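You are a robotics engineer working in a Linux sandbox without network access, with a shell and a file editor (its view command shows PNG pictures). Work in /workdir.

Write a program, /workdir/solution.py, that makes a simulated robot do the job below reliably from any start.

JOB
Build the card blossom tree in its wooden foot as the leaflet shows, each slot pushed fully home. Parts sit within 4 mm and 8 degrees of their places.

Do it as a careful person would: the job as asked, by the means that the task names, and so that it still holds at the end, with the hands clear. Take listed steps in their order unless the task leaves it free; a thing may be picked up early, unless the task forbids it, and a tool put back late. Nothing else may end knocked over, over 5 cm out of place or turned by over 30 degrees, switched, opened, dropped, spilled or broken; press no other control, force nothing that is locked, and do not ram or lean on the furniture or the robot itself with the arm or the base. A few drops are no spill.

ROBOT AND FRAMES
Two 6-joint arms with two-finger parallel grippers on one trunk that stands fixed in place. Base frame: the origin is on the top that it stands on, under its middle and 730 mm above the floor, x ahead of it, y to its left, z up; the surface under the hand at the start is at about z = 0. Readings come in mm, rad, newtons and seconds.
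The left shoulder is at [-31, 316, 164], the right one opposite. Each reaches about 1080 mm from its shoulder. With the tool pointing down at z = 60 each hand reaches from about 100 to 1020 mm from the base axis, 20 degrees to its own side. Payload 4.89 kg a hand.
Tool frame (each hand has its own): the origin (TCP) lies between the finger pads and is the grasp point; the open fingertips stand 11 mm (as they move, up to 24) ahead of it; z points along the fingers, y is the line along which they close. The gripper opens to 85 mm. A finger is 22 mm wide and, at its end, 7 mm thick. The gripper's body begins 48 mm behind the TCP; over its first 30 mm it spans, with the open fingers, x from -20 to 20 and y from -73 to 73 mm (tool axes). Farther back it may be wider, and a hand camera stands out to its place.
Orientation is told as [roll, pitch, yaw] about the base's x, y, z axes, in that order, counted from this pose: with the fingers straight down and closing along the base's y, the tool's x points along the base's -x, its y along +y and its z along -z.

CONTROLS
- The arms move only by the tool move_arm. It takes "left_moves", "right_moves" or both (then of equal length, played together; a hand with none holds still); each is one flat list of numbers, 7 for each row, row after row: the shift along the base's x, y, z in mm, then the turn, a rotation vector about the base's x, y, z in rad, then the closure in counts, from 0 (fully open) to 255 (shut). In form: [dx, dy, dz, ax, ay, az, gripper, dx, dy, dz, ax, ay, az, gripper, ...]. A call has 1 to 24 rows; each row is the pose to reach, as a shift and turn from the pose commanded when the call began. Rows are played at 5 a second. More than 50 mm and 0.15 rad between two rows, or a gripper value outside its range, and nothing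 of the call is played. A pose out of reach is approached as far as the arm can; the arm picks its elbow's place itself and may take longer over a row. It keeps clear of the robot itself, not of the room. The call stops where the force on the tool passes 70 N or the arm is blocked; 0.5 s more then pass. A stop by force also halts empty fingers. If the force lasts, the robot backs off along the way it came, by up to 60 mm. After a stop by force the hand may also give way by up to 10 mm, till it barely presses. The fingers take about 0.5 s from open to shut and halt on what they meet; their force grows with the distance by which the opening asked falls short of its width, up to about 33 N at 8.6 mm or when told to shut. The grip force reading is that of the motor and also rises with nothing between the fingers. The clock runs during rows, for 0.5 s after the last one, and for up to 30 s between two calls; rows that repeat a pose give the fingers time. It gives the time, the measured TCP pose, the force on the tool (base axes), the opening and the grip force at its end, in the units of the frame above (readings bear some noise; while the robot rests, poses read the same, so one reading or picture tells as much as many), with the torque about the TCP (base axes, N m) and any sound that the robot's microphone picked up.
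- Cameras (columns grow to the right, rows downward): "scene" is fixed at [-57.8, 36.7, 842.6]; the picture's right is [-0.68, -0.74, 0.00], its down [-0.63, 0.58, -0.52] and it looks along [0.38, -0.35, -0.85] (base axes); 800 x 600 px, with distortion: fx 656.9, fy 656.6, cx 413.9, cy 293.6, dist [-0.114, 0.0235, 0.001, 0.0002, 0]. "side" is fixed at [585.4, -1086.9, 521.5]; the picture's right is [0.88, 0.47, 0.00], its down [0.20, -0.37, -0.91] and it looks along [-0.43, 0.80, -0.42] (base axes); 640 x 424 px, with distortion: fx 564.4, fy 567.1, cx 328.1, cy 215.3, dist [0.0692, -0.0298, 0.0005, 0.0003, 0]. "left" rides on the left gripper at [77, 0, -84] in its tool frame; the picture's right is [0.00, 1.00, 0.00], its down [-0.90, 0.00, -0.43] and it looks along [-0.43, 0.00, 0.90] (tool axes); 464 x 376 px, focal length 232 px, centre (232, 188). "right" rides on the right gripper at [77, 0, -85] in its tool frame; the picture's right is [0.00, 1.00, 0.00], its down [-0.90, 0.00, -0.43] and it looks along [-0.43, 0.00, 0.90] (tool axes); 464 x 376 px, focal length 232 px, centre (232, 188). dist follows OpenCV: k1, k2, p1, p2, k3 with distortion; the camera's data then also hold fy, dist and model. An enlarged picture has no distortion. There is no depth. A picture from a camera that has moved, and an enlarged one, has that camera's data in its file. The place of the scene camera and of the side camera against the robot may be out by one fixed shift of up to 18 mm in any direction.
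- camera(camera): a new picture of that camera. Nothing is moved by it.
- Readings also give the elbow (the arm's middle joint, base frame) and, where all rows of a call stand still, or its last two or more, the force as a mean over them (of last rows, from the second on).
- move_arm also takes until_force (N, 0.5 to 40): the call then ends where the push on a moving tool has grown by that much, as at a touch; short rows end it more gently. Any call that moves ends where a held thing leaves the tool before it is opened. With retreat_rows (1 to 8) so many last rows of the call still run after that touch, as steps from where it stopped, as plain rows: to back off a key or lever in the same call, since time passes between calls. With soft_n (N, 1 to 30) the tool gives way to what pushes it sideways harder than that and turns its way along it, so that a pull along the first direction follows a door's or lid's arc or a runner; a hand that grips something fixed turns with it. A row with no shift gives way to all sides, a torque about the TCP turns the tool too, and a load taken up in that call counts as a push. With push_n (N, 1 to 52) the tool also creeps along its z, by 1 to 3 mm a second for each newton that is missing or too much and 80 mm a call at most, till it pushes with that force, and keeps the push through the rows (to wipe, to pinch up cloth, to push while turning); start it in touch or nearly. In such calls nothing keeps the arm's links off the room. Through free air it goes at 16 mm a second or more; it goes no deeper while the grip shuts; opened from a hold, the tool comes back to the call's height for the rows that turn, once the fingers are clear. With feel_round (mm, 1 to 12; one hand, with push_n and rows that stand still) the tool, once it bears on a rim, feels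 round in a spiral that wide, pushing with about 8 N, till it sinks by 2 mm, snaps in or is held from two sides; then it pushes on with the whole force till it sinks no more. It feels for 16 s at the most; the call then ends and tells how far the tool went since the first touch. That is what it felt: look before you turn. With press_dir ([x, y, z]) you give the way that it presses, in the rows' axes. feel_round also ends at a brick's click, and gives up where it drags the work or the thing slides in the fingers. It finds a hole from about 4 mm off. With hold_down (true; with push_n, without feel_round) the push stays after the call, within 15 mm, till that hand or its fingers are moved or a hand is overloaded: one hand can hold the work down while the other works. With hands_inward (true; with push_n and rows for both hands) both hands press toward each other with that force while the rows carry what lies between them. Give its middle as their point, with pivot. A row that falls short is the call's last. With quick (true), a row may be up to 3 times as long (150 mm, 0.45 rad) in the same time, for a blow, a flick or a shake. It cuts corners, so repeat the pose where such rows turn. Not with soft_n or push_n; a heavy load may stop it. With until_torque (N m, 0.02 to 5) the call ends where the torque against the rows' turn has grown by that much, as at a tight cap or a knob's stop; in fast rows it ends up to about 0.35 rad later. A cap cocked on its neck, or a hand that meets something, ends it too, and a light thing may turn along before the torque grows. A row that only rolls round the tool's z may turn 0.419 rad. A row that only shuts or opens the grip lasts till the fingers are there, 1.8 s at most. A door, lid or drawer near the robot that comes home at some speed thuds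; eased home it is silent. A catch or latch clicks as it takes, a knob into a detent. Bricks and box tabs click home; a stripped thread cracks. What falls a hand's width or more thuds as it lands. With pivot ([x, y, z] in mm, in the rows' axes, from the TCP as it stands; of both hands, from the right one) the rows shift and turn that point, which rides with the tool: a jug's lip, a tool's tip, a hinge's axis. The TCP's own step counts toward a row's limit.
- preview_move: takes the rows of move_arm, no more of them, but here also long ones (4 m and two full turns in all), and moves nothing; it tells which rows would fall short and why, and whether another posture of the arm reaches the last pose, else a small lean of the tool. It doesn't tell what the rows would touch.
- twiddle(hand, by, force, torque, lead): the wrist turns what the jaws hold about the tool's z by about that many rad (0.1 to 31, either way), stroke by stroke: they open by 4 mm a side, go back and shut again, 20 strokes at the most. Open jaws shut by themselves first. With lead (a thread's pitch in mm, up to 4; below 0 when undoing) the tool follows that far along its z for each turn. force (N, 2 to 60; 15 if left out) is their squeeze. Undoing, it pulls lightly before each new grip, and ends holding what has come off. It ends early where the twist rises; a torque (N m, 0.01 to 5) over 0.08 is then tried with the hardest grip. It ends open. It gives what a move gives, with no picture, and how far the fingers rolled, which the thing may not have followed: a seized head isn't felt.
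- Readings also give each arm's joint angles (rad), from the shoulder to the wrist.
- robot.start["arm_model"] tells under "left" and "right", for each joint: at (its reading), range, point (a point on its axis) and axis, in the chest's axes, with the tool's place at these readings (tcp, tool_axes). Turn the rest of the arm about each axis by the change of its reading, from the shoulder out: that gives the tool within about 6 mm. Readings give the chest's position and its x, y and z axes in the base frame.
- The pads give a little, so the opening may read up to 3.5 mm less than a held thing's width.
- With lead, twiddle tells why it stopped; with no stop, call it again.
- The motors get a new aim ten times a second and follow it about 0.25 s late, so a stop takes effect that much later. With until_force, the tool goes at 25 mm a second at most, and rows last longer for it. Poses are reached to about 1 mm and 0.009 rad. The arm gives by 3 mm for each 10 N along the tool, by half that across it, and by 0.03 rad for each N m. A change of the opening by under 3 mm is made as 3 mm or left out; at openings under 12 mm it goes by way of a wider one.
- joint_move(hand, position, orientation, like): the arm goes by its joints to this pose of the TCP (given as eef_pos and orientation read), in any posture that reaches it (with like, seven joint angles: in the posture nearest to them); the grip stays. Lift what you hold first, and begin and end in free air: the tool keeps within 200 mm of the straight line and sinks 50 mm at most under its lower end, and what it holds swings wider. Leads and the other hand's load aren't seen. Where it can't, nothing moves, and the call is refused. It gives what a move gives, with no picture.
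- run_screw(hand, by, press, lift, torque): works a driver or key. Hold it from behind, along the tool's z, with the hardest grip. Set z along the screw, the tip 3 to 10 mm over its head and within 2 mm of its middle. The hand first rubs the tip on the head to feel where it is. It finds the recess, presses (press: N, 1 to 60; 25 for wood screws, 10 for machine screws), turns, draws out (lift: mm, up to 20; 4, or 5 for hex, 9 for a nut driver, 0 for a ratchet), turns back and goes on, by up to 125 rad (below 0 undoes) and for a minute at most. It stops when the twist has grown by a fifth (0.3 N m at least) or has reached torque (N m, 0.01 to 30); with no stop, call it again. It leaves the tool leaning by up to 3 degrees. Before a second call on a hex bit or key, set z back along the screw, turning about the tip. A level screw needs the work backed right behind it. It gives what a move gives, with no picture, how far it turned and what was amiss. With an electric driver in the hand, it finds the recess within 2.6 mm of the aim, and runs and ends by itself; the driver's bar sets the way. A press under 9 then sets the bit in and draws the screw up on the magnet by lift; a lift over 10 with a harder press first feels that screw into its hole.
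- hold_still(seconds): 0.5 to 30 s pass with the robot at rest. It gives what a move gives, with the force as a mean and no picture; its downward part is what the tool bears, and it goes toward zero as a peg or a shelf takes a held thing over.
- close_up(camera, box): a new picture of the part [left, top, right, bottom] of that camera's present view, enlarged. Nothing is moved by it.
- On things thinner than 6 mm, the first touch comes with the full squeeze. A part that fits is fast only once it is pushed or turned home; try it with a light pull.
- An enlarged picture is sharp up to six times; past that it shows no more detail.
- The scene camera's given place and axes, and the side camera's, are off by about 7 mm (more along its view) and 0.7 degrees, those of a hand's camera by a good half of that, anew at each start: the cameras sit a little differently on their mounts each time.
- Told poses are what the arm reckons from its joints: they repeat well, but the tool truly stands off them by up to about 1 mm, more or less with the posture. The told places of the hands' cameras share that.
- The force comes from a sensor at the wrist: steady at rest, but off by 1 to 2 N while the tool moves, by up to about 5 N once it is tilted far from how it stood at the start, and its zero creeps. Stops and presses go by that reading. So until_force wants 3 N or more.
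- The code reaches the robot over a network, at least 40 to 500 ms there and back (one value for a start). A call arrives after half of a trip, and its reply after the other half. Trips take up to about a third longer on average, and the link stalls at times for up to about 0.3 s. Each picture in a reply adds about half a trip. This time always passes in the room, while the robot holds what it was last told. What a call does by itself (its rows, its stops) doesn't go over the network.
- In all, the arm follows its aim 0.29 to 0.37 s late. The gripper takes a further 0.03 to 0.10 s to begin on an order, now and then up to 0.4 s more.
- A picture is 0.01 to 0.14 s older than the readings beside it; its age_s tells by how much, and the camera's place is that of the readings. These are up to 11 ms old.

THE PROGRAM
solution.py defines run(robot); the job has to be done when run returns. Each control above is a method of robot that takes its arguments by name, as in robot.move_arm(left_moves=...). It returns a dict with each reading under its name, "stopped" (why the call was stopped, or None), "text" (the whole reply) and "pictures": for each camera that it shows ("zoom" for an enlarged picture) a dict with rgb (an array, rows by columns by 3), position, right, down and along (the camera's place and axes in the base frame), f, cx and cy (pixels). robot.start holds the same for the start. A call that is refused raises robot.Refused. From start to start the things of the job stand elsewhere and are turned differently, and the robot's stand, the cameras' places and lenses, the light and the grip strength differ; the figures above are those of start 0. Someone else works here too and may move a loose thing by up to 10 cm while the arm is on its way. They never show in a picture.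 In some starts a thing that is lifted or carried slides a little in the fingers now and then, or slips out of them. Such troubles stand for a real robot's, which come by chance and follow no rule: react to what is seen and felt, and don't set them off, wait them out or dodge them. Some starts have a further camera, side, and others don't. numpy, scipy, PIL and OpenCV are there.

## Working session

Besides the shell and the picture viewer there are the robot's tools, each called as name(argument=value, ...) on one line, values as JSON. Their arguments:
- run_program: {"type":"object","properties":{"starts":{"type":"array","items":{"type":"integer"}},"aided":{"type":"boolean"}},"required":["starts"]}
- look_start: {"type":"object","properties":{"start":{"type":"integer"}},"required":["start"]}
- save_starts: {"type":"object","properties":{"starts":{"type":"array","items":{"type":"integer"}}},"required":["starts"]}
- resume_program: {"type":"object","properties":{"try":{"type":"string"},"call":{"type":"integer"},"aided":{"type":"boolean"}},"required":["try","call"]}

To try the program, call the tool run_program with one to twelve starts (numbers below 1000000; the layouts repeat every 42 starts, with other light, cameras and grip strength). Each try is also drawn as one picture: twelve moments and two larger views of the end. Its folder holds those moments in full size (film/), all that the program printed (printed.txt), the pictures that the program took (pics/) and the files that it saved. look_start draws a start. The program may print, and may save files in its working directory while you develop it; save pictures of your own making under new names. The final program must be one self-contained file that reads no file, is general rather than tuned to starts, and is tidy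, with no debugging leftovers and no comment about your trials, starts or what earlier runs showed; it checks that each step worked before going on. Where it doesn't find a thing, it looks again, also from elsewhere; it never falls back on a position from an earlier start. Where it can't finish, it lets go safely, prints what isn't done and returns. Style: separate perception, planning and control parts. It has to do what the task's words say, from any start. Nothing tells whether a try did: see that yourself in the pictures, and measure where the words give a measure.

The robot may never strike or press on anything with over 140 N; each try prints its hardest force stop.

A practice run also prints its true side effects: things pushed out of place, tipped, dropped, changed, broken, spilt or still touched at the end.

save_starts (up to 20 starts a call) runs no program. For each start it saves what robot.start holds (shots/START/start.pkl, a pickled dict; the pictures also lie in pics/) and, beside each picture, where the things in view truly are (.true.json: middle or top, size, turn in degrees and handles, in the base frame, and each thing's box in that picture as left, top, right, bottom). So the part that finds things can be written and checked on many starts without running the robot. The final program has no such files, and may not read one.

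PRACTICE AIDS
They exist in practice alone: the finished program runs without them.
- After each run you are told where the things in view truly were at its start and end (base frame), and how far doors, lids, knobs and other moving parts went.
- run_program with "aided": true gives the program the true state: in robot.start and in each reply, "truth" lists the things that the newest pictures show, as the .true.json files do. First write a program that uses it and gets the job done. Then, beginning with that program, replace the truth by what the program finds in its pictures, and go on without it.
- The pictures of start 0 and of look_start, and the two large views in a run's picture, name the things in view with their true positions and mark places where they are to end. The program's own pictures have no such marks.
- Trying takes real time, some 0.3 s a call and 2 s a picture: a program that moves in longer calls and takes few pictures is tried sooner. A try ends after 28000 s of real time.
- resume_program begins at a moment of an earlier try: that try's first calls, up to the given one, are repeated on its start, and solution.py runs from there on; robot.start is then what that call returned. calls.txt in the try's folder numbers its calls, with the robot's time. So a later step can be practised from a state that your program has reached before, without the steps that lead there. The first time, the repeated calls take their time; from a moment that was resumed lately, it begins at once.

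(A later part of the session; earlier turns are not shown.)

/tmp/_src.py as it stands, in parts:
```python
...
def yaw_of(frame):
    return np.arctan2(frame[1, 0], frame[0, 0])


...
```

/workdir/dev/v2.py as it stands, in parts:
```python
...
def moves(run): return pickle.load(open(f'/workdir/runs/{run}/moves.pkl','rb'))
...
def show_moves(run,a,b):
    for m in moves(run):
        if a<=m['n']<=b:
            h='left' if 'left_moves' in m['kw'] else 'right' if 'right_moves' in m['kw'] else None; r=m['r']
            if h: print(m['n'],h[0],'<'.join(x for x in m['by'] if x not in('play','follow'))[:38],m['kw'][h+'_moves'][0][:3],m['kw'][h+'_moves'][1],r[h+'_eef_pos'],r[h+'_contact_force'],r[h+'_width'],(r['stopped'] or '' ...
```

run_program(starts=[157,161,166,128,65,66,47,61,46,84])

```text
start 157: the program ran to its end; ended at 1588 s after 890 calls; force stops 0; side effects: none; picture: runs/030_start157/film.png
truly, at the start (base frame, mm): tree foot middle [233.0, -356.0, 16.0], turned -2.0 degrees; short trunk card middle [180.0, -591.0, 93.0], turned -58.0 degrees; tall trunk card middle [240.0, -554.0, 113.0], turned -58.0 degrees; blossom disc middle [137.0, -226.0, 35.0], turned -75.0 degrees; blossom disc middle [174.0, -216.0, 35.0], turned -75.0 degrees; blossom disc middle [210.0, -206.0, 35.0], turned -75.0 degrees; blossom disc middle [247.0, -196.0, 35.0], turned -75.0 degrees; blossom disc middle [284.0, -186.0, 35.0], turned -75.0 degrees; blossom disc middle [244.0, -81.0, 35.0], turned -72.0 degrees; blossom disc middle [280.0, -69.0, 35.0], turned -72.0 degrees; blossom disc middle [316.0, -58.0, 35.0], turned -72.0 degrees; blossom disc middle [353.0, -47.0, 35.0], turned -72.0 degrees; leaflet middle [526.0, -345.0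, 133.0], turned -83.0 degrees; middle post middle [325.0, 43.0, 72.0], turned 90.0 degrees; leaflet middle [524.0, 283.0, 133.0], turned -90.0 degrees; blossom rack middle [298.0, -64.0, 12.0], turned -72.0 degrees
truly, at the end (base frame, mm): tree foot middle [262.0, -330.0, 16.0], turned -21.0 degrees; short trunk card middle [262.0, -330.0, 95.0], turned 69.0 degrees; tall trunk card middle [262.0, -330.0, 115.0], turned -21.0 degrees; blossom disc middle [164.0, -293.0, 137.0], turned -111.0 degrees; blossom disc middle [314.0, -349.0, 177.0], turned -111.0 degrees; blossom disc middle [242.0, -381.0, 177.0], turned 159.0 degrees; blossom disc middle [360.0, -366.0, 137.0], turned -111.0 degrees; blossom disc middle [263.0, -329.0, 217.0], turned -111.0 degrees; blossom disc middle [282.0, -279.0, 177.0], turned 159.0 degrees; blossom disc middle [224.0, -428.0, 137.0], turned 159.0 degrees; blossom disc middle [300.0, -232.0, 137.0], turned 159.0 degrees; blossom disc middle [362.0, -236.0, 1.0], turned -18.0 degrees
  at call 233 Place left tall
Setback: the foot has moved.
  at call 267 Place left tall
Setback: the foot has moved.
  at call 301 Place left tall
Setback: the foot has moved.
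  at call 335 Place left tall
Setback: the foot has moved.
  at call 374 Place left tall
Setback: the foot has moved.
  at call 410 Place left tall
Setback: the foot has moved.
  at call 678 Place left disc 4 of rack4
Setback: the part slipped out of the left hand.
  at call 694 Pick left disc 4 of rack4
Setback: the fingers missed disc 4 of rack4.
  at call 709 Pick left disc 4 of rack4
Setback: the fingers missed disc 4 of rack4.
  at call 724 Pick left disc 4 of rack4
Setback: the fingers missed disc 4 of rack4.
  at call 739 Pick left disc 4 of rack4
Setback: the fingers missed disc 4 of rack4.
  at call 754 Pick left disc 4 of rack4
Setback: the fingers missed disc 4 of rack4.
  at call 769 Pick left disc 4 of rack4
Setback: the fingers missed disc 4 of rack4.
  at call 790 Pick left disc 2 of rack5
Setback: the part slipped out of the left hand.
Not done: a tip of the tall card lacks its white disc.
drag:stand r5.6* [3 views []] drag:foot drag:foot drag:foot drag:foot drag:foot drag:foot l-0.6/0.7 l2.2*/0.6 l3.0* [3 views []] l5.3* [3 views []] l-0.7/0.7 l0.1/0.7 l6.0* [3 views []] l5.0* [3 views []] l-0.0/0.8 [3 views []]
min score 0.38 calls 890 real 3376 clock 1587.5

start 161: the program ran to its end; ended at 1194 s after 703 calls; force stops 0; side effects: none; picture: runs/030_start161/film.png
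truly, at the start (base frame, mm): tree foot middle [219.0, -260.0, 16.0], turned -5.0 degrees; short trunk card middle [186.0, -575.0, 93.0], turned -62.0 degrees; tall trunk card middle [248.0, -542.0, 113.0], turned -62.0 degrees; blossom disc middle [152.0, -114.0, 35.0], turned -82.0 degrees; blossom disc middle [189.0, -108.0, 35.0], turned -82.0 degrees; blossom disc middle [227.0, -103.0, 35.0], turned -82.0 degrees; blossom disc middle [265.0, -97.0, 35.0], turned -82.0 degrees; blossom disc middle [302.0, -92.0, 35.0], turned -82.0 degrees; blossom disc middle [116.0, -4.0, 35.0], turned -81.0 degrees; blossom disc middle [154.0, 2.0, 35.0], turned -81.0 degrees; blossom disc middle [191.0, 8.0, 35.0], turned -81.0 degrees; blossom disc middle [229.0, 14.0, 35.0], turned -81.0 degrees; leaflet middle [510.0, -276.0, 133.0], turned -83.0 degrees; middle post middle [325.0, 142.0, 72.0], turned 90.0 degrees; blossom rack middle [227.0, -103.0, 12.0], turned -82.0 degrees; brass collar middle [320.0, 213.0, 8.0], turned 90.0 degrees
truly, at the end (base frame, mm): tree foot middle [223.0, -259.0, 16.0], turned -5.0 degrees; short trunk card middle [223.0, -259.0, 95.0], turned 85.0 degrees; tall trunk card middle [223.0, -259.0, 115.0], turned -5.0 degrees; blossom disc middle [119.0, -250.0, 137.0], turned -95.0 degrees; blossom disc middle [278.0, -264.0, 177.0], turned -95.0 degrees; blossom disc middle [218.0, -314.0, 177.0], turned -5.0 degrees; blossom disc middle [327.0, -268.0, 137.0], turned -95.0 degrees; blossom disc middle [223.0, -259.0, 217.0], turned -95.0 degrees; blossom disc middle [168.0, -255.0, 177.0], turned 85.0 degrees; blossom disc middle [214.0, -364.0, 137.0], turned -5.0 degrees; blossom disc middle [233.0, -155.0, 137.0], turned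 175.0 degrees; blossom disc middle [228.0, -205.0, 177.0], turned 175.0 degrees
  at call 217 Place left tall
Setback: the foot has moved.
  at call 237 Place left tall
Setback: tall did not go into its slot.
  at call 253 Place left tall
Setback: tall did not go into its slot.
  at call 273 Place left tall
Setback: tall did not go into its slot.
  at call 291 Place left tall
Setback: tall did not go into its slot.
  at call 307 Place left tall
Setback: tall did not go into its slot.
  at call 327 Place left tall
Setback: tall did not go into its slot.
  held tall [-14.7   0.1 -19.2  -0.3   9.    0.1]
  at call 355 Place left tall
Setback: tall did not go into its slot.
The tree is built.
drag:stand r5.7* [3 views []] drag:foot l89.1* l87.3* l86.6* l86.9* l86.0* l86.0* l35.9 l0.5/0.7 l-0.4/0.8 l-0.5/0.8 l-0.3/0.8 l-1.3/0.8 l0.3/0.7 l0.0/0.7 l0.3/0.8 l0.3/0.7 l0.4/0.7 [4 views []]
min score 0.59 calls 703 real 2578 clock 1194.2

start 166: the program ran to its end; ended at 1264 s after 586 calls; force stops 0; side effects: none; picture: runs/030_start166/film.png
truly, at the start (base frame, mm): tree foot middle [222.0, -351.0, 16.0], turned 177.0 degrees; short trunk card middle [159.0, -592.0, 93.0], turned -105.0 degrees; tall trunk card middle [227.0, -611.0, 113.0], turned -105.0 degrees; blossom disc middle [240.0, -202.0, 35.0], turned -78.0 degrees; blossom disc middle [277.0, -194.0, 35.0], turned -78.0 degrees; blossom disc middle [315.0, -186.0, 35.0], turned -78.0 degrees; blossom disc middle [352.0, -178.0, 35.0], turned -78.0 degrees; blossom disc middle [389.0, -170.0, 35.0], turned -78.0 degrees; blossom disc middle [130.0, -65.0, 35.0], turned -91.0 degrees; blossom disc middle [168.0, -65.0, 35.0], turned -91.0 degrees; blossom disc middle [206.0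, -66.0, 35.0], turned -91.0 degrees; blossom disc middle [244.0, -66.0, 35.0], turned -91.0 degrees; leaflet middle [613.0, -293.0, 133.0], turned -90.0 degrees; middle post middle [375.0, 93.0, 72.0], turned 90.0 degrees; blossom rack middle [315.0, -186.0, 12.0], turned -78.0 degrees; caddy knob middle [265.0, 83.0, 19.0], turned 90.0 degrees
truly, at the end (base frame, mm): tree foot middle [250.0, -324.0, 16.0], turned 158.0 degrees; short trunk card middle [251.0, -324.0, 95.0], turned 158.0 degrees; tall trunk card middle [251.0, -323.0, 115.0], turned 68.0 degrees; blossom disc middle [211.0, -420.0, 137.0], turned -22.0 degrees; blossom disc middle [271.0, -273.0, 177.0], turned -22.0 degrees; blossom disc middle [302.0, -344.0, 177.0], turned -112.0 degrees; blossom disc middle [290.0, -226.0, 137.0], turned -22.0 degrees; blossom disc middle [251.0, -323.0, 217.0], turned 158.0 degrees; blossom disc middle [230.0, -374.0, 177.0], turned -23.0 degrees; blossom disc middle [154.0, -284.0, 137.0], turned -112.0 degrees; blossom disc middle [348.0, -364.0, 137.0], turned 68.0 degrees; blossom disc middle [200.0, -303.0, 177.0], turned 68.0 degrees
  at call 269 Pick left disc 4 of rack5
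Setback: the part slipped out of the left hand.
  held disc 4 of rack5 [ 0.8 -0.1  1.2 -0.   9.1  0.1]
  at call 309 Place left disc 4 of rack5
Setback: disc 4 of rack5 did not go into its slot.
  at call 341 Pick left disc 1 of rack5
Setback: the part slipped out of the left hand.
  at call 438 Pick left disc 1 of rack4
Setback: the part slipped out of the left hand.
The tree is built.
l-0.3/0.7 drag:foot r0.1/0.7 l-0.3/0.7 l-0.3/0.7 l12.1* l0.0/0.7 l-0.1/0.8 l0.4/0.7 l0.2/0.7 l0.1/0.7 r-0.1/0.7 l0.4/0.7 [3 views []]
min score 0.58 calls 586 real 2440 clock 1263.6

start 128: the program ran to its end; ended at 2627 s after 1147 calls; force stops 0; side effects: none; picture: runs/030_start128/film.png
truly, at the start (base frame, mm): tree foot middle [205.0, -332.0, 16.0], turned -21.0 degrees; short trunk card middle [279.0, -546.0, 93.0], turned -90.0 degrees; tall trunk card middle [349.0, -545.0, 113.0], turned -90.0 degrees; blossom disc middle [74.0, -174.0, 35.0], turned -74.0 degrees; blossom disc middle [110.0, -164.0, 35.0], turned -74.0 degrees; blossom disc middle [147.0, -154.0, 35.0], turned -74.0 degrees; blossom disc middle [184.0, -143.0, 35.0], turned -74.0 degrees; blossom disc middle [220.0, -133.0, 35.0], turned -74.0 degrees; blossom disc middle [296.0, -92.0, 35.0], turned -78.0 degrees; blossom disc middle [333.0, -84.0, 35.0], turned -78.0 degrees; blossom disc middle [370.0, -76.0, 35.0], turned -78.0 degrees; blossom disc middle [407.0, -68.0, 35.0], turned -78.0 degrees; leaflet middle [508.0, -371.0, 133.0], turned -84.0 degrees; middle post middle [325.0, 93.0, 72.0], turned 90.0 degrees; blossom rack middle [351.0, -80.0, 12.0], turned -78.0 degrees; caddy knob middle [215.0, 83.0, 19.0], turned 90.0 degrees
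truly, at the end (base frame, mm): tree foot middle [240.0, -317.0, 16.0], turned -1.0 degrees; short trunk card middle [241.0, -317.0, 95.0], turned -1.0 degrees; tall trunk card middle [240.0, -317.0, 115.0], turned -91.0 degrees; blossom disc middle [243.0, -213.0, 137.0], turned 179.0 degrees; blossom disc middle [239.0, -373.0, 177.0], turned -1.0 degrees; blossom disc middle [186.0, -317.0, 177.0], turned 89.0 degrees; blossom disc middle [238.0, -422.0, 137.0], turned -1.0 degrees; blossom disc middle [241.0, -318.0, 217.0], turned -1.0 degrees; blossom disc middle [296.0, -318.0, 177.0], turned -91.0 degrees; blossom disc middle [136.0, -316.0, 137.0], turned 89.0 degrees; blossom disc middle [346.0, -319.0, 137.0], turned -91.0 degrees; blossom disc middle [242.0, -263.0, 177.0], turned -1.0 degrees
  at call 174 Place right tall
Setback: no free path for the right arm.
  at call 204 Place right tall
Setback: the foot has moved.
  at call 236 Place right tall
Setback: the foot has moved.
  at call 271 Place right tall
Setback: the foot has moved.
  at call 304 Place right tall
Setback: the foot has moved.
  at call 334 Place right tall
Setback: the foot has moved.
  at call 367 Place right tall
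Setback: the foot has moved.
  at call 404 Place right tall
Setback: the foot has moved.
  at call 441 Place right tall
Setback: the foot has moved.
  at call 474 Place right tall
Setback: the foot has moved.
  at call 510 Place right tall
Setback: the foot has moved.
  at call 543 Place right tall
Setback: the foot has moved.
  at call 573 Place right tall
Setback: the foot has moved.
  at call 606 Place right tall
Setback: the foot has moved.
  at call 639 Place right tall
Setback: the foot has moved.
  at call 672 Place right tall
Setback: the foot has moved.
  at call 707 Place right tall
Setback: the foot has moved.
  at call 744 Place right tall
Setback: the foot has moved.
  at call 779 Place right tall
Setback: the foot has moved.
  at call 835 Pick left disc 2 of rack4
Setback: the foot has moved.
  at call 1069 Pick left disc 1 of rack4
Setback: the rack4 has moved.
The tree is built.
l-0.0/0.7 drag:foot drag:foot drag:foot drag:foot drag:foot drag:foot drag:foot drag:foot drag:foot drag:foot drag:foot drag:foot drag:foot drag:foot drag:foot drag:foot drag:foot drag:foot drag:foot drag:foot r-0.6/0.7 l-1.3/0.7 l-0.3/0.7 l-1.0/0.7 l-0.6/0.7 l-0.2/0.7 l0.3/0.7 l-0.2/0.6 l0.2/0.7 l0.2/0.7 [3 views []]
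min score 0.62 calls 1147 real 5569 clock 2626.8

start 65: the program ran to its end; ended at 1089 s after 560 calls; force stops 0; side effects: none; picture: runs/030_start65/film.png
truly, at the start (base frame, mm): tree foot middle [275.0, -324.0, 16.0], turned -41.0 degrees; short trunk card middle [134.0, -643.0, 93.0], turned -97.0 degrees; tall trunk card middle [204.0, -651.0, 113.0], turned -97.0 degrees; blossom disc middle [155.0, -186.0, 35.0], turned -90.0 degrees; blossom disc middle [193.0, -187.0, 35.0], turned -90.0 degrees; blossom disc middle [231.0, -187.0, 35.0], turned -90.0 degrees; blossom disc middle [269.0, -187.0, 35.0], turned -90.0 degrees; blossom disc middle [307.0, -187.0, 35.0], turned -90.0 degrees; blossom disc middle [166.0, -104.0, 35.0], turned -84.0 degrees; blossom disc middle [204.0, -100.0, 35.0], turned -84.0 degrees; blossom disc middle [242.0, -96.0, 35.0], turned -84.0 degrees; blossom disc middle [280.0, -92.0, 35.0], turned -84.0 degrees; leaflet middle [501.0, -263.0, 133.0], turned -98.0 degrees; middle post middle [325.0, 43.0, 72.0], turned 90.0 degrees; blossom rack middle [223.0, -98.0, 12.0], turned -84.0 degrees; brass collar middle [320.0, 113.0, 8.0], turned 90.0 degrees
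truly, at the end (base frame, mm): tree foot middle [291.0, -313.0, 16.0], turned -59.0 degrees; short trunk card middle [291.0, -314.0, 95.0], turned 121.0 degrees; tall trunk card middle [290.0, -314.0, 115.0], turned -149.0 degrees; blossom disc middle [380.0, -259.0, 137.0], turned -59.0 degrees; blossom disc middle [319.0, -361.0, 177.0], turned -149.0 degrees; blossom disc middle [338.0, -285.0, 177.0], turned -58.0 degrees; blossom disc middle [236.0, -224.0, 137.0], turned 31.0 degrees; blossom disc middle [290.0, -314.0, 217.0], turned -59.0 degrees; blossom disc middle [262.0, -267.0, 177.0], turned 31.0 degrees; blossom disc middle [201.0, -368.0, 137.0], turned 121.0 degrees; blossom disc middle [345.0, -404.0, 137.0], turned 31.0 degrees; blossom disc middle [243.0, -342.0, 177.0], turned -59.0 degrees
  held disc 4 of rack5 [-0.9  0.1 -2.9  0.   0.3  0.1]
  at call 343 Place left disc 4 of rack5
Setback: disc 4 of rack5 did not go into its slot.
The tree is built.
r5.9* [3 views []] drag:foot r-0.1/0.7 l-1.4/0.7 l-0.7/0.7 l-0.3/0.7 l12.8* l0.9/0.7 l0.6/0.7 l-0.2/0.6 l0.4/0.6 l5.8* [4 views []] l0.1/0.7 [4 views []]
min score 0.55 calls 560 real 2025 clock 1089.0

start 66: the program ran to its end; ended at 817 s after 486 calls; force stops 0; side effects: none; picture: runs/030_start66/film.png
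truly, at the start (base frame, mm): tree foot middle [230.0, -316.0, 16.0], turned 44.0 degrees; short trunk card middle [212.0, -569.0, 93.0], turned -99.0 degrees; tall trunk card middle [282.0, -580.0, 113.0], turned -99.0 degrees; blossom disc middle [231.0, -160.0, 35.0], turned -98.0 degrees; blossom disc middle [269.0, -165.0, 35.0], turned -98.0 degrees; blossom disc middle [306.0, -170.0, 35.0], turned -98.0 degrees; blossom disc middle [344.0, -175.0, 35.0], turned -98.0 degrees; blossom disc middle [382.0, -180.0, 35.0], turned -98.0 degrees; blossom disc middle [273.0, -38.0, 35.0], turned -90.0 degrees; blossom disc middle [311.0, -38.0, 35.0], turned -90.0 degrees; blossom disc middle [349.0, -38.0, 35.0], turned -90.0 degrees; blossom disc middle [387.0, -38.0, 35.0], turned -90.0 degrees; blossom rack middle [330.0, -38.0, 12.0], turned -90.0 degrees; middle post middle [375.0, 93.0, 72.0], turned 90.0 degrees; leaflet middle [560.0, -202.0, 133.0], turned -98.0 degrees; blossom rack middle [306.0, -170.0, 12.0], turned -98.0 degrees
truly, at the end (base frame, mm): tree foot middle [265.0, -300.0, 16.0], turned 26.0 degrees; short trunk card middle [265.0, -299.0, 95.0], turned -64.0 degrees; tall trunk card middle [264.0, -300.0, 115.0], turned 26.0 degrees; blossom disc middle [359.0, -254.0, 137.0], turned -64.0 degrees; blossom disc middle [215.0, -323.0, 177.0], turned -64.0 degrees; blossom disc middle [241.0, -250.0, 177.0], turned -154.0 degrees; blossom disc middle [170.0, -345.0, 137.0], turned -64.0 degrees; blossom disc middle [264.0, -299.0, 217.0], turned -64.0 degrees; blossom disc middle [288.0, -349.0, 177.0], turned 26.0 degrees; blossom disc middle [219.0, -205.0, 137.0], turned -154.0 degrees; blossom disc middle [310.0, -394.0,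 137.0], turned 26.0 degrees; blossom disc middle [314.0, -276.0, 177.0], turned 116.0 degrees
  at call 147 Pick right tall
Setback: the foot has moved.
The tree is built.
l-0.7/0.7 drag:foot r-0.0/0.7 l-0.2/0.8 l-0.3/0.8 l0.0/0.7 l-0.8/0.7 l-0.0/0.7 l0.3/0.7 l0.0/0.7 l-0.0/0.7 l0.1/0.8 [4 views []]
min score 0.63 calls 486 real 1632 clock 817.2

start 47: the program ran to its end; ended at 1014 s after 516 calls; force stops 0; side effects: none; picture: runs/030_start47/film.png
truly, at the start (base frame, mm): tree foot middle [259.0, -337.0, 16.0], turned 120.0 degrees; short trunk card middle [290.0, -592.0, 93.0], turned -116.0 degrees; tall trunk card middle [354.0, -623.0, 113.0], turned -116.0 degrees; blossom disc middle [192.0, -135.0, 35.0], turned -95.0 degrees; blossom disc middle [229.0, -139.0, 35.0], turned -95.0 degrees; blossom disc middle [267.0, -142.0, 35.0], turned -95.0 degrees; blossom disc middle [305.0, -146.0, 35.0], turned -95.0 degrees; blossom disc middle [343.0, -149.0, 35.0], turned -95.0 degrees; blossom disc middle [336.0, -27.0, 35.0], turned -63.0 degrees; blossom disc middle [370.0, -10.0, 35.0], turned -63.0 degrees; blossom disc middle [403.0, 7.0, 35.0], turned -63.0 degrees; blossom disc middle [437.0, 24.0, 35.0], turned -63.0 degrees; middle post middle [375.0, 93.0, 72.0], turned 90.0 degrees; blossom rack middle [387.0, -2.0, 12.0], turned -63.0 degrees; leaflet middle [522.0, -334.0, 133.0], turned -90.0 degrees; trunk stand middle [321.0, -607.0, 15.0], turned -116.0 degrees
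truly, at the end (base frame, mm): tree foot middle [290.0, -319.0, 16.0], turned 120.0 degrees; short trunk card middle [290.0, -319.0, 95.0], turned 120.0 degrees; tall trunk card middle [290.0, -319.0, 115.0], turned -150.0 degrees; blossom disc middle [198.0, -371.0, 137.0], turned 120.0 degrees; blossom disc middle [317.0, -366.0, 177.0], turned 30.0 degrees; blossom disc middle [242.0, -346.0, 177.0], turned -60.0 degrees; blossom disc middle [381.0, -267.0, 137.0], turned -60.0 degrees; blossom disc middle [289.0, -319.0, 217.0], turned 120.0 degrees; blossom disc middle [262.0, -271.0, 177.0], turned -150.0 degrees; blossom disc middle [342.0, -410.0, 137.0], turned 30.0 degrees; blossom disc middle [238.0, -228.0, 137.0], turned -150.0 degrees; blossom disc middle [337.0, -291.0, 177.0], turned 120.0 degrees
  at call 148 Pick right tall
Setback: the foot has moved.
The tree is built.
r-0.0/0.7 drag:foot r-0.1/0.7 l-0.6/0.7 l-0.7/0.8 l-0.9/0.7 l-0.6/0.7 l-0.0/0.7 l0.3/0.6 l-0.1/0.7 l0.3/0.7 l0.3/0.7 [3 views []]
min score 0.6 calls 516 real 1895 clock 1014.1

start 61: the program ran to its end; ended at 1093 s after 599 calls; force stops 0; side effects: none; picture: runs/030_start61/film.png
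truly, at the start (base frame, mm): tree foot middle [104.0, -165.0, 16.0], turned -49.0 degrees; short trunk card middle [226.0, -395.0, 93.0], turned -116.0 degrees; tall trunk card middle [290.0, -426.0, 113.0], turned -116.0 degrees; blossom disc middle [213.0, -10.0, 35.0], turned -82.0 degrees; blossom disc middle [251.0, -5.0, 35.0], turned -82.0 degrees; blossom disc middle [288.0, 1.0, 35.0], turned -82.0 degrees; blossom disc middle [326.0, 6.0, 35.0], turned -82.0 degrees; blossom disc middle [363.0, 12.0, 35.0], turned -82.0 degrees; blossom disc middle [143.0, 139.0, 35.0], turned -85.0 degrees; blossom disc middle [180.0, 142.0, 35.0], turned -85.0 degrees; blossom disc middle [218.0, 145.0, 35.0], turned -85.0 degrees; blossom disc middle [256.0, 148.0, 35.0], turned -85.0 degrees; middle post middle [375.0, 243.0, 72.0], turned 90.0 degrees; leaflet middle [580.0, -156.0, 133.0], turned -79.0 degrees; brass collar middle [370.0, 313.0, 8.0], turned 90.0 degrees; caddy knob middle [265.0, 233.0, 19.0], turned 90.0 degrees
truly, at the end (base frame, mm): tree foot middle [104.0, -165.0, 16.0], turned -49.0 degrees; short trunk card middle [104.0, -165.0, 95.0], turned 41.0 degrees; tall trunk card middle [104.0, -165.0, 115.0], turned 131.0 degrees; blossom disc middle [36.0, -86.0, 137.0], turned 41.0 degrees; blossom disc middle [69.0, -124.0, 177.0], turned -139.0 degrees; blossom disc middle [63.0, -201.0, 177.0], turned 131.0 degrees; blossom disc middle [173.0, -245.0, 137.0], turned -139.0 degrees; blossom disc middle [104.0, -166.0, 217.0], turned -139.0 degrees; blossom disc middle [146.0, -130.0, 177.0], turned -49.0 degrees; blossom disc middle [25.0, -234.0, 137.0], turned -49.0 degrees; blossom disc middle [183.0, -97.0, 137.0], turned -49.0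 degrees; blossom disc middle [114.0, -156.0, 149.0], turned -49.0 degrees
  held disc 1 of rack4 [  0.8   0.7 -17.9   0.3  -0.    0. ]
  at call 340 Place left disc 1 of rack4
Setback: disc 1 of rack4 did not go into its slot.
  at call 350 Place left disc 1 of rack4
Setback: the part slipped out of the left hand.
  at call 368 Pick left disc 1 of rack4
Setback: the fingers missed disc 1 of rack4.
  at call 383 Pick left disc 1 of rack4
Setback: the fingers missed disc 1 of rack4.
  at call 398 Pick left disc 1 of rack4
Setback: the fingers missed disc 1 of rack4.
  at call 417 Pick left disc 1 of rack4
Setback: the fingers missed disc 1 of rack4.
  at call 432 Pick left disc 1 of rack4
Setback: the fingers missed disc 1 of rack4.
Not done: a tip of the tall card lacks its white disc.
l-0.3/0.7 r-0.0/0.7 l-0.4/0.7 l-1.4/0.6 r-0.9/0.8 l-1.0/0.7 l17.5* l0.1/0.7 l0.2/0.7 l0.6/0.7 l6.0* [4 views []] [4 views []]
min score 0.64 calls 599 real 2126 clock 1092.7

start 46: the program ran to its end; ended at 896 s after 519 calls; force stops 0; side effects: none; picture: runs/030_start46/film.png
truly, at the start (base frame, mm): tree foot middle [149.0, -272.0, 16.0], turned -15.0 degrees; short trunk card middle [206.0, -459.0, 93.0], turned -126.0 degrees; tall trunk card middle [263.0, -501.0, 113.0], turned -126.0 degrees; blossom disc middle [179.0, -127.0, 35.0], turned -95.0 degrees; blossom disc middle [217.0, -130.0, 35.0], turned -95.0 degrees; blossom disc middle [255.0, -134.0, 35.0], turned -95.0 degrees; blossom disc middle [293.0, -137.0, 35.0], turned -95.0 degrees; blossom disc middle [331.0, -140.0, 35.0], turned -95.0 degrees; blossom disc middle [194.0, -18.0, 35.0], turned -89.0 degrees; blossom disc middle [232.0, -18.0, 35.0], turned -89.0 degrees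; blossom disc middle [270.0, -17.0, 35.0], turned -89.0 degrees; blossom disc middle [308.0, -17.0, 35.0], turned -89.0 degrees; leaflet middle [475.0, -181.0, 133.0], turned -90.0 degrees; middle post middle [325.0, 93.0, 72.0], turned 90.0 degrees; blossom rack middle [255.0, -134.0, 12.0], turned -95.0 degrees; blossom rack middle [251.0, -17.0, 12.0], turned -89.0 degrees
truly, at the end (base frame, mm): tree foot middle [181.0, -255.0, 16.0], turned 4.0 degrees; short trunk card middle [181.0, -255.0, 95.0], turned 4.0 degrees; tall trunk card middle [181.0, -255.0, 115.0], turned -87.0 degrees; blossom disc middle [175.0, -151.0, 137.0], turned -176.0 degrees; blossom disc middle [177.0, -201.0, 177.0], turned 4.0 degrees; blossom disc middle [126.0, -259.0, 177.0], turned -86.0 degrees; blossom disc middle [187.0, -360.0, 137.0], turned -177.0 degrees; blossom disc middle [181.0, -255.0, 217.0], turned 4.0 degrees; blossom disc middle [236.0, -252.0, 177.0], turned -86.0 degrees; blossom disc middle [76.0, -262.0, 137.0], turned -86.0 degrees; blossom disc middle [286.0, -248.0, 137.0], turned -86.0 degrees; blossom disc middle [184.0, -310.0, 177.0], turned -177.0 degrees
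  at call 147 Pick left tall
Setback: the foot has moved.
  at call 356 Pick left disc 3 of rack5
Setback: the part slipped out of the left hand.
The tree is built.
l-0.0/0.7 drag:foot l0.1/0.7 l-1.1/0.7 l-0.2/0.7 l-1.0/0.8 l0.3*/0.7 l-0.1/0.7 l-0.1/0.6 l0.5/0.7 l0.4/0.8 l0.2/0.7 [4 views []]
min score 0.62 calls 519 real 1798 clock 896.0

start 84: the program ran to its end; ended at 916 s after 525 calls; force stops 0; side effects: none; picture: runs/030_start84/film.png
truly, at the start (base frame, mm): tree foot middle [275.0, -331.0, 16.0], turned 63.0 degrees; short trunk card middle [210.0, -651.0, 93.0], turned -58.0 degrees; tall trunk card middle [270.0, -614.0, 113.0], turned -58.0 degrees; blossom disc middle [206.0, -200.0, 35.0], turned -88.0 degrees; blossom disc middle [244.0, -199.0, 35.0], turned -88.0 degrees; blossom disc middle [282.0, -197.0, 35.0], turned -88.0 degrees; blossom disc middle [320.0, -196.0, 35.0], turned -88.0 degrees; blossom disc middle [358.0, -195.0, 35.0], turned -88.0 degrees; blossom disc middle [176.0, -107.0, 35.0], turned -83.0 degrees; blossom disc middle [213.0, -103.0, 35.0], turned -83.0 degrees; blossom disc middle [251.0, -98.0, 35.0], turned -83.0 degrees; blossom disc middle [289.0, -93.0, 35.0], turned -83.0 degrees; middle post middle [375.0, 43.0, 72.0], turned 90.0 degrees; leaflet middle [573.0, -308.0, 133.0], turned -86.0 degrees; blossom rack middle [282.0, -197.0, 12.0], turned -88.0 degrees; caddy knob middle [265.0, 33.0, 19.0], turned 90.0 degrees
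truly, at the end (base frame, mm): tree foot middle [308.0, -331.0, 16.0], turned 45.0 degrees; short trunk card middle [307.0, -331.0, 95.0], turned 135.0 degrees; tall trunk card middle [308.0, -331.0, 115.0], turned -135.0 degrees; blossom disc middle [382.0, -257.0, 137.0], turned -45.0 degrees; blossom disc middle [347.0, -292.0, 177.0], turned -45.0 degrees; blossom disc middle [269.0, -370.0, 177.0], turned -45.0 degrees; blossom disc middle [233.0, -405.0, 137.0], turned -45.0 degrees; blossom disc middle [308.0, -331.0, 217.0], turned -45.0 degrees; blossom disc middle [269.0, -291.0, 177.0], turned 45.0 degrees; blossom disc middle [381.0, -405.0, 137.0], turned 45.0 degrees; blossom disc middle [234.0, -256.0, 137.0], turned 45.0 degrees; blossom disc middle [346.0, -370.0, 177.0], turned 45.0 degrees
  at call 142 Pick right tall
Setback: no free path for the right arm.
  at call 172 Pick right tall
Setback: the foot has moved.
The tree is built.
r0.4/0.7 drag:foot drag:foot r0.2/0.7 l-0.3/0.7 l-0.6/0.7 l-0.4/0.8 l-0.8/0.7 l0.0/0.6 l-0.1/0.7 l0.0/0.7 l0.1/0.7 l0.2/0.7 [3 views []]
min score 0.62 calls 525 real 1844 clock 915.6
```

```bash
cd /workdir
cd dev && ./py <<'E'
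print('157'); show_moves('030_start157',660,680)
print('61'); show_moves('030_start61',318,352)
E
```

```text
157
661 l send<travel<visit<inspect [-88.93, -50.61, 0.25] 11 [172.6, -278.3, 308.7] [0.4, 0.5, 0.5] 16.8 
665 l send<travel<go_to<approach [182.31, 223.68, -80.7] 12 [354.5, -54.7, 228.3] [-1.5, -0.8, -0.1] 16.8 
668 l send<shift<go_to_height<approach<take_ [-0.0, -0.0, -120.2] 11 [355.1, -54.8, 108.0] [-0.9, -0.5, -0.1] 16.8 
671 l send<slide<align<approach [-1.07, -0.3, -0.09] 1 [354.1, -54.8, 108.0] [-0.9, -0.2, -0.4] 16.8 
673 l send<shift<go_to_height<take_hold<pick [-0.0, -0.0, -44.99] 12 [353.8, -54.9, 62.6] [-1.0, -0.4, 0.0] 16.8 
674 l send<open<grip<take_hold<pick [0.0, 0.0, 0.0] 2 [353.8, -54.9, 62.5] [-1.1, 0.1, -0.1] 2.5 
676 l send<shift<pick<perform<build [0.0, 0.0, 45.0] 7 [353.8, -54.7, 108.2] [-0.8, -0.6, -0.5] 2.5 
678 l send<travel<go_to<approach [12.0, -165.37, 120.55] 13 [366.2, -220.8, 228.9] [-0.4, 0.1, -0.8] 0.0 stopped in row 13 (left hand):
679 l send<shift<go_to_height<back_off<recov [0.0, 0.0, 120.0] 12 [365.9, -220.4, 348.6] [-0.3, 0.3, -0.6] 0.0 
680 l send<open<take_hold<pick<perform [0.0, 0.0, 0.0] 2 [365.9, -220.4, 348.6] [-0.1, 0.3, -0.8] 16.8 
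61
319 l send<travel<go_to<approach [-5.17, -150.51, 133.51] 13 [250.0, -3.2, 242.6] [0.3, 0.0, -0.2] 2.1 
321 l send<travel<go_to<approach [-104.73, -126.05, 128.76] 13 [145.5, -129.0, 371.4] [0.3, -0.4, -0.1] 2.1 
324 l send<shift<go_to_height<approach<place [-0.0, -0.0, -119.94] 10 [145.7, -128.8, 251.4] [0.0, -0.6, 0.5] 2.1 
327 l send<slide<align<approach [-0.62, -0.58, -0.17] 1 [145.2, -129.6, 251.3] [-0.1, -0.2, 0.2] 2.1 
329 l send<shift<go_to_height<push_down<plac [-0.0, -0.0, -16.97] 6 [144.9, -129.4, 234.3] [-0.3, -0.2, 0.7] 2.1 
330 l send<shift<go_to_height<push_down<plac [-0.0, -0.0, -31.97] 23 [145.0, -129.3, 224.1] [-0.1, -0.4, 0.8] 2.1 stopped in row 10 (left hand):
331 l send<shift<push_down<place<perform [0.0, 0.0, 3.0] 2 [145.1, -129.3, 227.0] [-0.3, -0.4, 0.2] 2.1 
332 l send<shift<go_to_height<push_down<plac [-0.0, -0.0, -24.67] 18 [145.3, -129.6, 223.8] [-0.1, -0.4, 1.0] 2.1 stopped in row 6 (left hand): 
333 l send<shift<go_to_height<place<perform [0.0, 0.0, 45.0] 7 [145.2, -129.5, 268.6] [-0.4, -0.5, -0.3] 2.1 
337 r send<travel<visit<measure_hold [203.98, 108.57, -318.87] 12 [50.3, -210.1, 332.4] [-0.4, 0.2, 0.6] 16.8 
342 r send<travel<rest<approach [-204.69, -108.28, 318.95] 12 [-154.4, -318.8, 651.0] [-0.1, 0.3, 1.3] 16.8 
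344 l send<travel<go_to<approach [3.07, -5.17, 60.13] 15 [148.2, -134.5, 328.9] [0.1, -0.8, -0.1] 2.1 
346 l send<travel<go_to<approach [-0.47, 3.5, 60.23] 15 [148.2, -131.4, 388.6] [-0.3, -0.6, -0.4] 2.1 
349 l send<shift<go_to_height<approach<place [-0.0, -0.0, -119.47] 10 [147.3, -131.2, 269.4] [0.0, -0.5, 0.9] 1.6 
351 l send<shift<go_to_height<back_off<recov [0.0, 0.0, 120.0] 13 [147.5, -131.0, 276.4] [0.1, -0.2, 0.1] 0.0 stopped in row 1 (left hand): 
352 l send<open<take_hold<pick<perform [0.0, 0.0, 0.0] 2 [147.5, -131.0, 276.4] [0.0, -0.1, 0.1] 16.8 
```

View /workdir/runs/030_start157/film.png

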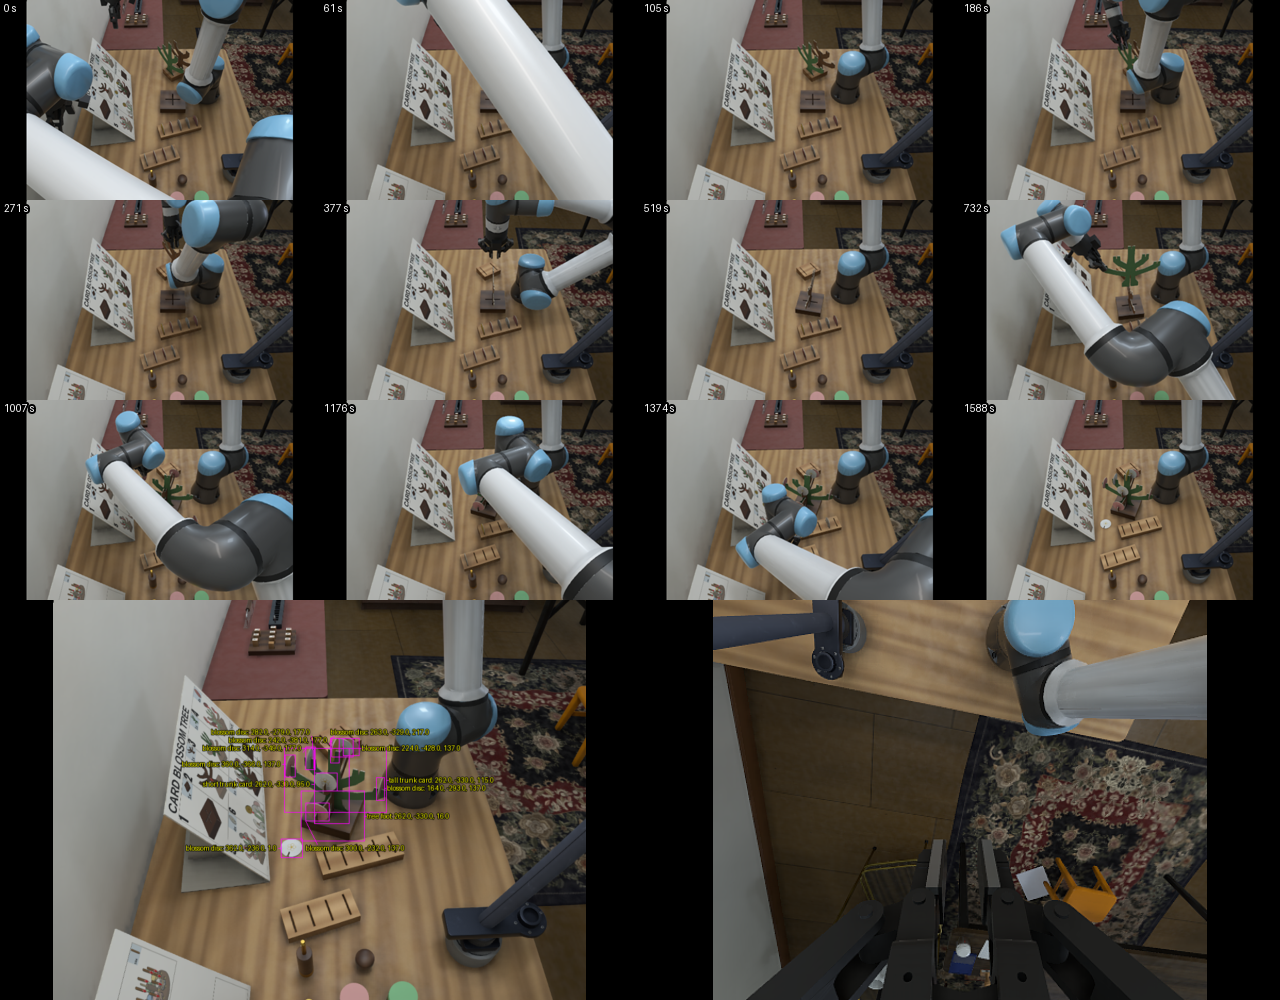

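```bash
cd /workdir/dev && ./py <<'E'
for run in sorted(glob.glob('/workdir/runs/0[23][07]_start*')):
    r=os.path.basename(run)
    if not os.path.exists(run+'/moves.pkl'): continue
    M=moves(r); g={}
    for m in M:
        for h in S.HANDS:
            if h+'_moves' in m['kw']:
                if 'grip' in m['by']: g[h]=m
                if 'left the tool' in str(m['r']['stopped']):
                    print(r,m['n'],h,[b for b in m['by'] if b in('pick','travel','back_off','drag','place')],'rise',round(m['r'][h+'_eef_pos'][2]-g[h]['r'][h+'_eef_pos'][2]),m['r']['stopped'][:60],m['text'][-2:] if 'sound' in str(m['text']) else '')
print('128'); show_moves('030_start128',108,140)
E
```

```text
030_start157 678 left ['travel'] rise 166 stopped in row 13 (left hand): the held thing left the tool; 
030_start157 790 left ['pick'] rise 45 stopped in row 7 (left hand): the held thing left the tool;  
030_start166 269 left ['pick'] rise 45 stopped in row 7 (left hand): the held thing left the tool;  
030_start166 341 left ['pick'] rise 36 stopped in row 6 (left hand): the held thing left the tool;  
030_start166 438 left ['pick'] rise 44 stopped in row 7 (left hand): the held thing left the tool;  
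030_start46 356 left ['pick'] rise 36 stopped in row 6 (left hand): the held thing left the tool;  
030_start61 351 left ['back_off'] rise 212 stopped in row 1 (left hand): the held thing left the tool;  
128
109 r send<travel<go_to<approach [367.57, 153.74, -123.88] 13 [213.9, -164.4, 527.4] [-0.6, -0.1, -0.5] 16.8 
111 r send<travel<go_to<approach [138.06, -379.42, -147.57] 13 [351.9, -544.6, 380.1] [0.3, -0.3, -0.1] 16.8 
114 r send<shift<go_to_height<approach<take_ [-0.0, -0.0, -120.27] 11 [351.2, -544.0, 259.5] [0.2, 0.1, 0.2] 16.8 
117 r send<slide<align<approach [-3.17, -0.28, 0.34] 1 [349.1, -544.7, 259.5] [0.3, -0.4, 0.9] 16.8 
119 r send<shift<align<approach<take_hold [-1.06, 0.5, 0.0] 1 [347.2, -543.9, 259.3] [0.4, -0.7, -0.1] 16.8 
121 r send<shift<align<approach<take_hold [1.04, -0.3, 0.0] 1 [348.8, -544.1, 259.4] [0.3, -0.5, -0.4] 16.8 
123 r send<shift<align<approach<take_hold [-0.66, -0.1, 0.0] 1 [348.8, -544.1, 259.4] [0.2, -0.5, -0.4] 16.8 
125 r send<shift<align<approach<take_hold [-0.66, -0.1, 0.0] 1 [346.9, -544.3, 259.4] [0.2, -0.5, 0.2] 16.8 
126 r send<shift<go_to_height<take_hold<pick [-0.0, -0.0, -59.56] 15 [347.1, -544.5, 200.6] [0.1, -0.5, 0.3] 16.8 
127 r send<open<grip<take_hold<pick [0.0, 0.0, 0.0] 2 [347.1, -544.4, 200.6] [0.1, -0.5, 1.0] 3.2 
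129 r send<shift<pick<perform<build [0.0, 0.0, 60.0] 9 [346.8, -544.2, 259.9] [-0.3, -0.2, -0.9] 2.8 
131 r send<travel<rest<approach [-126.5, 399.96, 218.66] 14 [220.8, -144.6, 478.8] [-0.3, -0.4, 0.1] 2.8 
133 r send<travel<rest<approach [-375.29, -174.08, 172.75] 14 [-154.3, -318.6, 651.1] [-0.2, 0.1, -0.8] 2.8 
135 l send<travel<go_to<approach [155.48, -180.94, -62.77] 22 [1.4, 137.9, 588.5] [-0.5, 0.8, 0.5] 2.8 
137 l send<travel<go_to<approach [198.06, -467.57, -282.6] 15 [199.3, -329.6, 306.3] [0.9, 0.4, -1.6] 2.8 
140 l send<shift<go_to_height<approach<place [-0.0, -0.0, -120.3] 11 [199.8, -329.8, 185.9] [0.5, -0.2, -1.1] 2.8 
```

```bash
cd /workdir/dev && ./py <<'E'
for r,a,b in (('030_start128',100,280),('030_start157',170,310),('030_start66',100,150),('030_start84',100,175)):
    print(r)
    for e in log(r):
        if a<=e['n']<=b and 'fit' in e and 'foot' in e['fit']:
            P=e['fit']['foot']; B=e['things']['foot'][1]; H=e['things']['foot'][4]
            print(' ',e['n'],e['by'][2:4],'prior',B[:2,3].round(1),round(np.degrees(S.yaw_of(B)),1),'fit',P[:2,3].round(1),round(np.degrees(S.yaw_of(P)),1),'home',H[:2,3].round(),round(np.degrees(S.yaw_of(H))),round(e['score'],2))
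E
```

```text
030_start128
  142 ['look', 'approach'] prior [ 205.1 -331.8] -20.6 fit [ 204.7 -331.9] -20.8 home [ 206. -333.] -21 0.62
  152 ['look', 'place'] prior [ 204.7 -331.9] -20.8 fit [ 205.1 -331.8] -20.9 home [ 206. -333.] -21 0.69
  159 ['look', 'approach'] prior [ 205.1 -331.8] -20.9 fit [ 206.4 -332.1] -20.8 home [ 206. -333.] -21 0.63
  170 ['look', 'drag'] prior [ 218.4 -327.6] -13.9 fit [ 217.6 -328.2] -14.5 home [ 206. -333.] -21 0.65
  183 ['look', 'approach'] prior [ 217.6 -328.2] -14.5 fit [ 217.3 -327.6] -14.6 home [ 206. -333.] -21 0.66
  194 ['look', 'drag'] prior [ 237.7 -319. ] -3.3 fit [ 236.6 -319.4] -3.0 home [ 206. -333.] -21 0.63
  217 ['look', 'approach'] prior [ 236.6 -319.4] -3.0 fit [ 235.8 -318.9] -3.1 home [ 206. -333.] -21 0.69
  228 ['look', 'drag'] prior [ 239.3 -317.6] -1.1 fit [ 239.1 -317.7] -1.8 home [ 206. -333.] -21 0.66
  249 ['look', 'approach'] prior [ 239.1 -317.7] -1.8 fit [ 239.7 -318.1] -1.9 home [ 206. -333.] -21 0.65
  260 ['look', 'drag'] prior [ 240.2 -317.8] -1.3 fit [ 240.3 -318. ] -1.6 home [ 206. -333.] -21 0.65
  271 ['look', 'approach'] prior [ 240.3 -318. ] -1.6 fit [ 238.9 -317.7] -1.3 home [ 206. -333.] -21 0.66
030_start157
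  175 ['look', 'place'] prior [ 233.1 -356.3] -1.9 fit [ 233.  -356.9] -1.9 home [ 232. -358.] -2 0.65
  208 ['look', 'approach'] prior [ 233.  -356.9] -1.9 fit [ 232.9 -356.9] -2.0 home [ 232. -358.] -2 0.65
  219 ['look', 'drag'] prior [ 238.7 -349.3] -8.0 fit [ 238.4 -350.8] -6.9 home [ 232. -358.] -2 0.66
  244 ['look', 'approach'] prior [ 238.4 -350.8] -6.9 fit [ 238.6 -350.8] -6.8 home [ 232. -358.] -2 0.66
  255 ['look', 'drag'] prior [ 246.9 -341.8] -13.7 fit [ 245.9 -343.9] -13.0 home [ 232. -358.] -2 0.67
  278 ['look', 'approach'] prior [ 245.9 -343.9] -13.0 fit [ 246.1 -343.7] -12.9 home [ 232. -358.] -2 0.68
  289 ['look', 'drag'] prior [ 252.8 -335.3] -17.8 fit [ 251.1 -339.2] -17.0 home [ 232. -358.] -2 0.67
030_start66
  108 ['look', 'approach'] prior [ 230.6 -315.9] 44.6 fit [ 230.1 -315.1] 44.5 home [ 231. -316.] 44 0.63
  118 ['look', 'place'] prior [ 230.1 -315.1] 44.5 fit [ 230.5 -314.9] 44.6 home [ 231. -316.] 44 0.69
  125 ['look', 'approach'] prior [ 230.5 -314.9] 44.6 fit [ 230.3 -315.7] 44.5 home [ 231. -316.] 44 0.67
  137 ['look', 'drag'] prior [ 267.5 -301.3] 24.3 fit [ 264.7 -299.6] 26.0 home [ 231. -316.] 44 0.67
030_start84
  106 ['look', 'approach'] prior [ 275.6 -331. ] 62.9 fit [ 275.  -331.1] 62.8 home [ 275. -331.] 63 0.62
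  116 ['look', 'place'] prior [ 275.  -331.1] 62.8 fit [ 275.1 -330.6] 62.9 home [ 275. -331.] 63 0.65
  127 ['look', 'approach'] prior [ 275.1 -330.6] 62.9 fit [ 275.6 -331.1] 62.7 home [ 275. -331.] 63 0.66
  138 ['look', 'drag'] prior [ 283.6 -331.5] 57.7 fit [ 281.7 -330.2] 58.5 home [ 275. -331.] 63 0.64
  151 ['look', 'approach'] prior [ 281.7 -330.2] 58.5 fit [ 281.5 -330.2] 58.5 home [ 275. -331.] 63 0.66
  162 ['look', 'drag'] prior [ 310.2 -333.4] 44.9 fit [ 307.9 -330.8] 44.9 home [ 275. -331.] 63 0.63
```

```bash
cd /workdir/dev && ./py <<'E'
import re
for r in ('030_start128','030_start157','030_start84','030_start66','030_start161'):
    k=0
    for m in moves(r):
        if m['by'][:4]==['send','play','follow','slide'] and 'drag' in m['by']:
            h='left' if 'left_moves' in m['kw'] else 'right'; k+=1
            if k<=5: print(r,m['n'],m['kw'][h+'_moves'],m['r'][h+'_contact_force'],m['r'][h+'_ft_torque'],m['r']['stopped'])
print([ (m['n'],m['text']) for m in moves('030_start128') if 165<=m['n']<=167])
E
```

```text
030_start128 166 ([36.62, 16.45, -0.0, 0.0, -0.0, 0.34, 255.0], 23) [0.6, 0.3, 0.5] [-0.14, 0.03, -0.04] stopped in row 10 (left hand): the force on the tool changed by as much as was asked; the commanded pose now lies on the row's line, as far along as the tool got
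030_start128 190 ([27.29, 12.33, -0.0, -0.0, -0.0, 0.24, 255.0], 17) [2.0, 0.3, -0.2] [0.02, -0.21, -0.01] stopped in row 17 (left hand): the force on the tool changed by as much as was asked; the commanded pose now lies on the row's line, as far along as the tool got
030_start128 224 ([8.69, 3.56, -0.0, -0.0, 0.0, 0.04, 255.0], 4) [-6.1, -3.0, 0.9] [-0.2, 0.43, -0.11] None
030_start128 256 ([4.82, 2.77, -0.0, -0.0, 0.0, 0.02, 255.0], 2) [-5.4, -2.0, 0.6] [-0.25, 0.39, -0.16] None
030_start128 289 ([4.05, 2.71, -0.0, -0.0, -0.0, 0.02, 255.0], 2) [-4.5, -2.8, 0.7] [-0.22, 0.41, -0.19] None
030_start157 95 ([38.99, -11.24, -0.0, 0.0, 0.0, 0.0, 255.0], 14) [-0.5, -0.7, -0.9] [0.14, 0.26, 0.04] None
030_start157 215 ([29.4, 26.41, 0.0, 0.0, 0.0, -0.34, 255.0], 23) [-0.8, 2.1, -0.4] [0.18, -0.07, 0.07] stopped in row 10 (right hand): the force on the tool changed by as much as was asked; the commanded pose now lies on the row's line, as far along as the tool got
030_start157 251 ([25.01, 21.48, -0.0, -0.0, 0.0, -0.27, 255.0], 18) [-0.9, 0.6, 0.6] [0.21, -0.15, 0.06] stopped in row 11 (right hand): the force on the tool changed by as much as was asked; the commanded pose now lies on the row's line, as far along as the tool got
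030_start157 285 ([17.2, 14.34, -0.0, -0.0, 0.0, -0.16, 255.0], 11) [-1.8, 1.4, 0.3] [0.35, -0.1, 0.16] stopped in row 8 (right hand): the force on the tool changed by as much as was asked; the commanded pose now lies on the row's line, as far along as the tool got
030_start157 319 ([12.15, 10.03, -0.0, -0.0, 0.0, -0.09, 255.0], 6) [0.4, 0.8, -0.4] [0.21, 0.0, 0.02] stopped in row 6 (right hand): the force on the tool changed by as much as was asked; the commanded pose now lies on the row's line, as far along as the tool got
030_start84 134 ([39.8, -3.3, -0.0, 0.0, -0.0, -0.34, 255.0], 23) [0.9, -0.3, -0.2] [0.04, 0.05, 0.07] stopped in row 8 (left hand): the force on the tool changed by as much as was asked; the commanded pose now lies on the row's line, as far along as the tool got
030_start84 158 ([36.15, -4.66, -0.0, 0.0, -0.0, -0.28, 255.0], 19) [1.2, -0.4, -0.3] [0.01, -0.11, 0.03] stopped in row 19 (left hand): the force on the tool changed by as much as was asked; the commanded pose now lies on the row's line, as far along as the tool got
030_start66 132 ([37.59, 14.4, -0.0, 0.0, -0.0, -0.34, 255.0], 23) [-5.3, -1.1, 2.0] [0.0, 0.52, 0.23] None
030_start66 133 ([2.72, 0.83, -1.1, 0.0, -0.02, -0.02, 255.0], 1) [-6.0, -0.6, 2.7] [-0.03, 0.64, 0.3] None
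030_start161 100 ([39.48, -12.84, 0.0, 0.0, -0.0, -0.0, 255.0], 14) [0.1, 1.5, -1.4] [-0.18, 0.2, -0.18] None
030_start161 201 ([39.26, 12.05, 0.0, -0.0, -0.0, -0.0, 255.0], 14) [0.1, 0.0, -0.6] [-0.01, -0.13, 0.0] stopped in row 5 (right hand): the force on the tool changed by as much as was asked; the commanded pose now lies on the row's line, as far along as the tool got
[(165, []), (166, ["stopped in row 10 (left hand): the force on the tool changed by as much as was asked; the commanded pose now lies on the row's line, as far along as the tool got"]), (167, [])]
```

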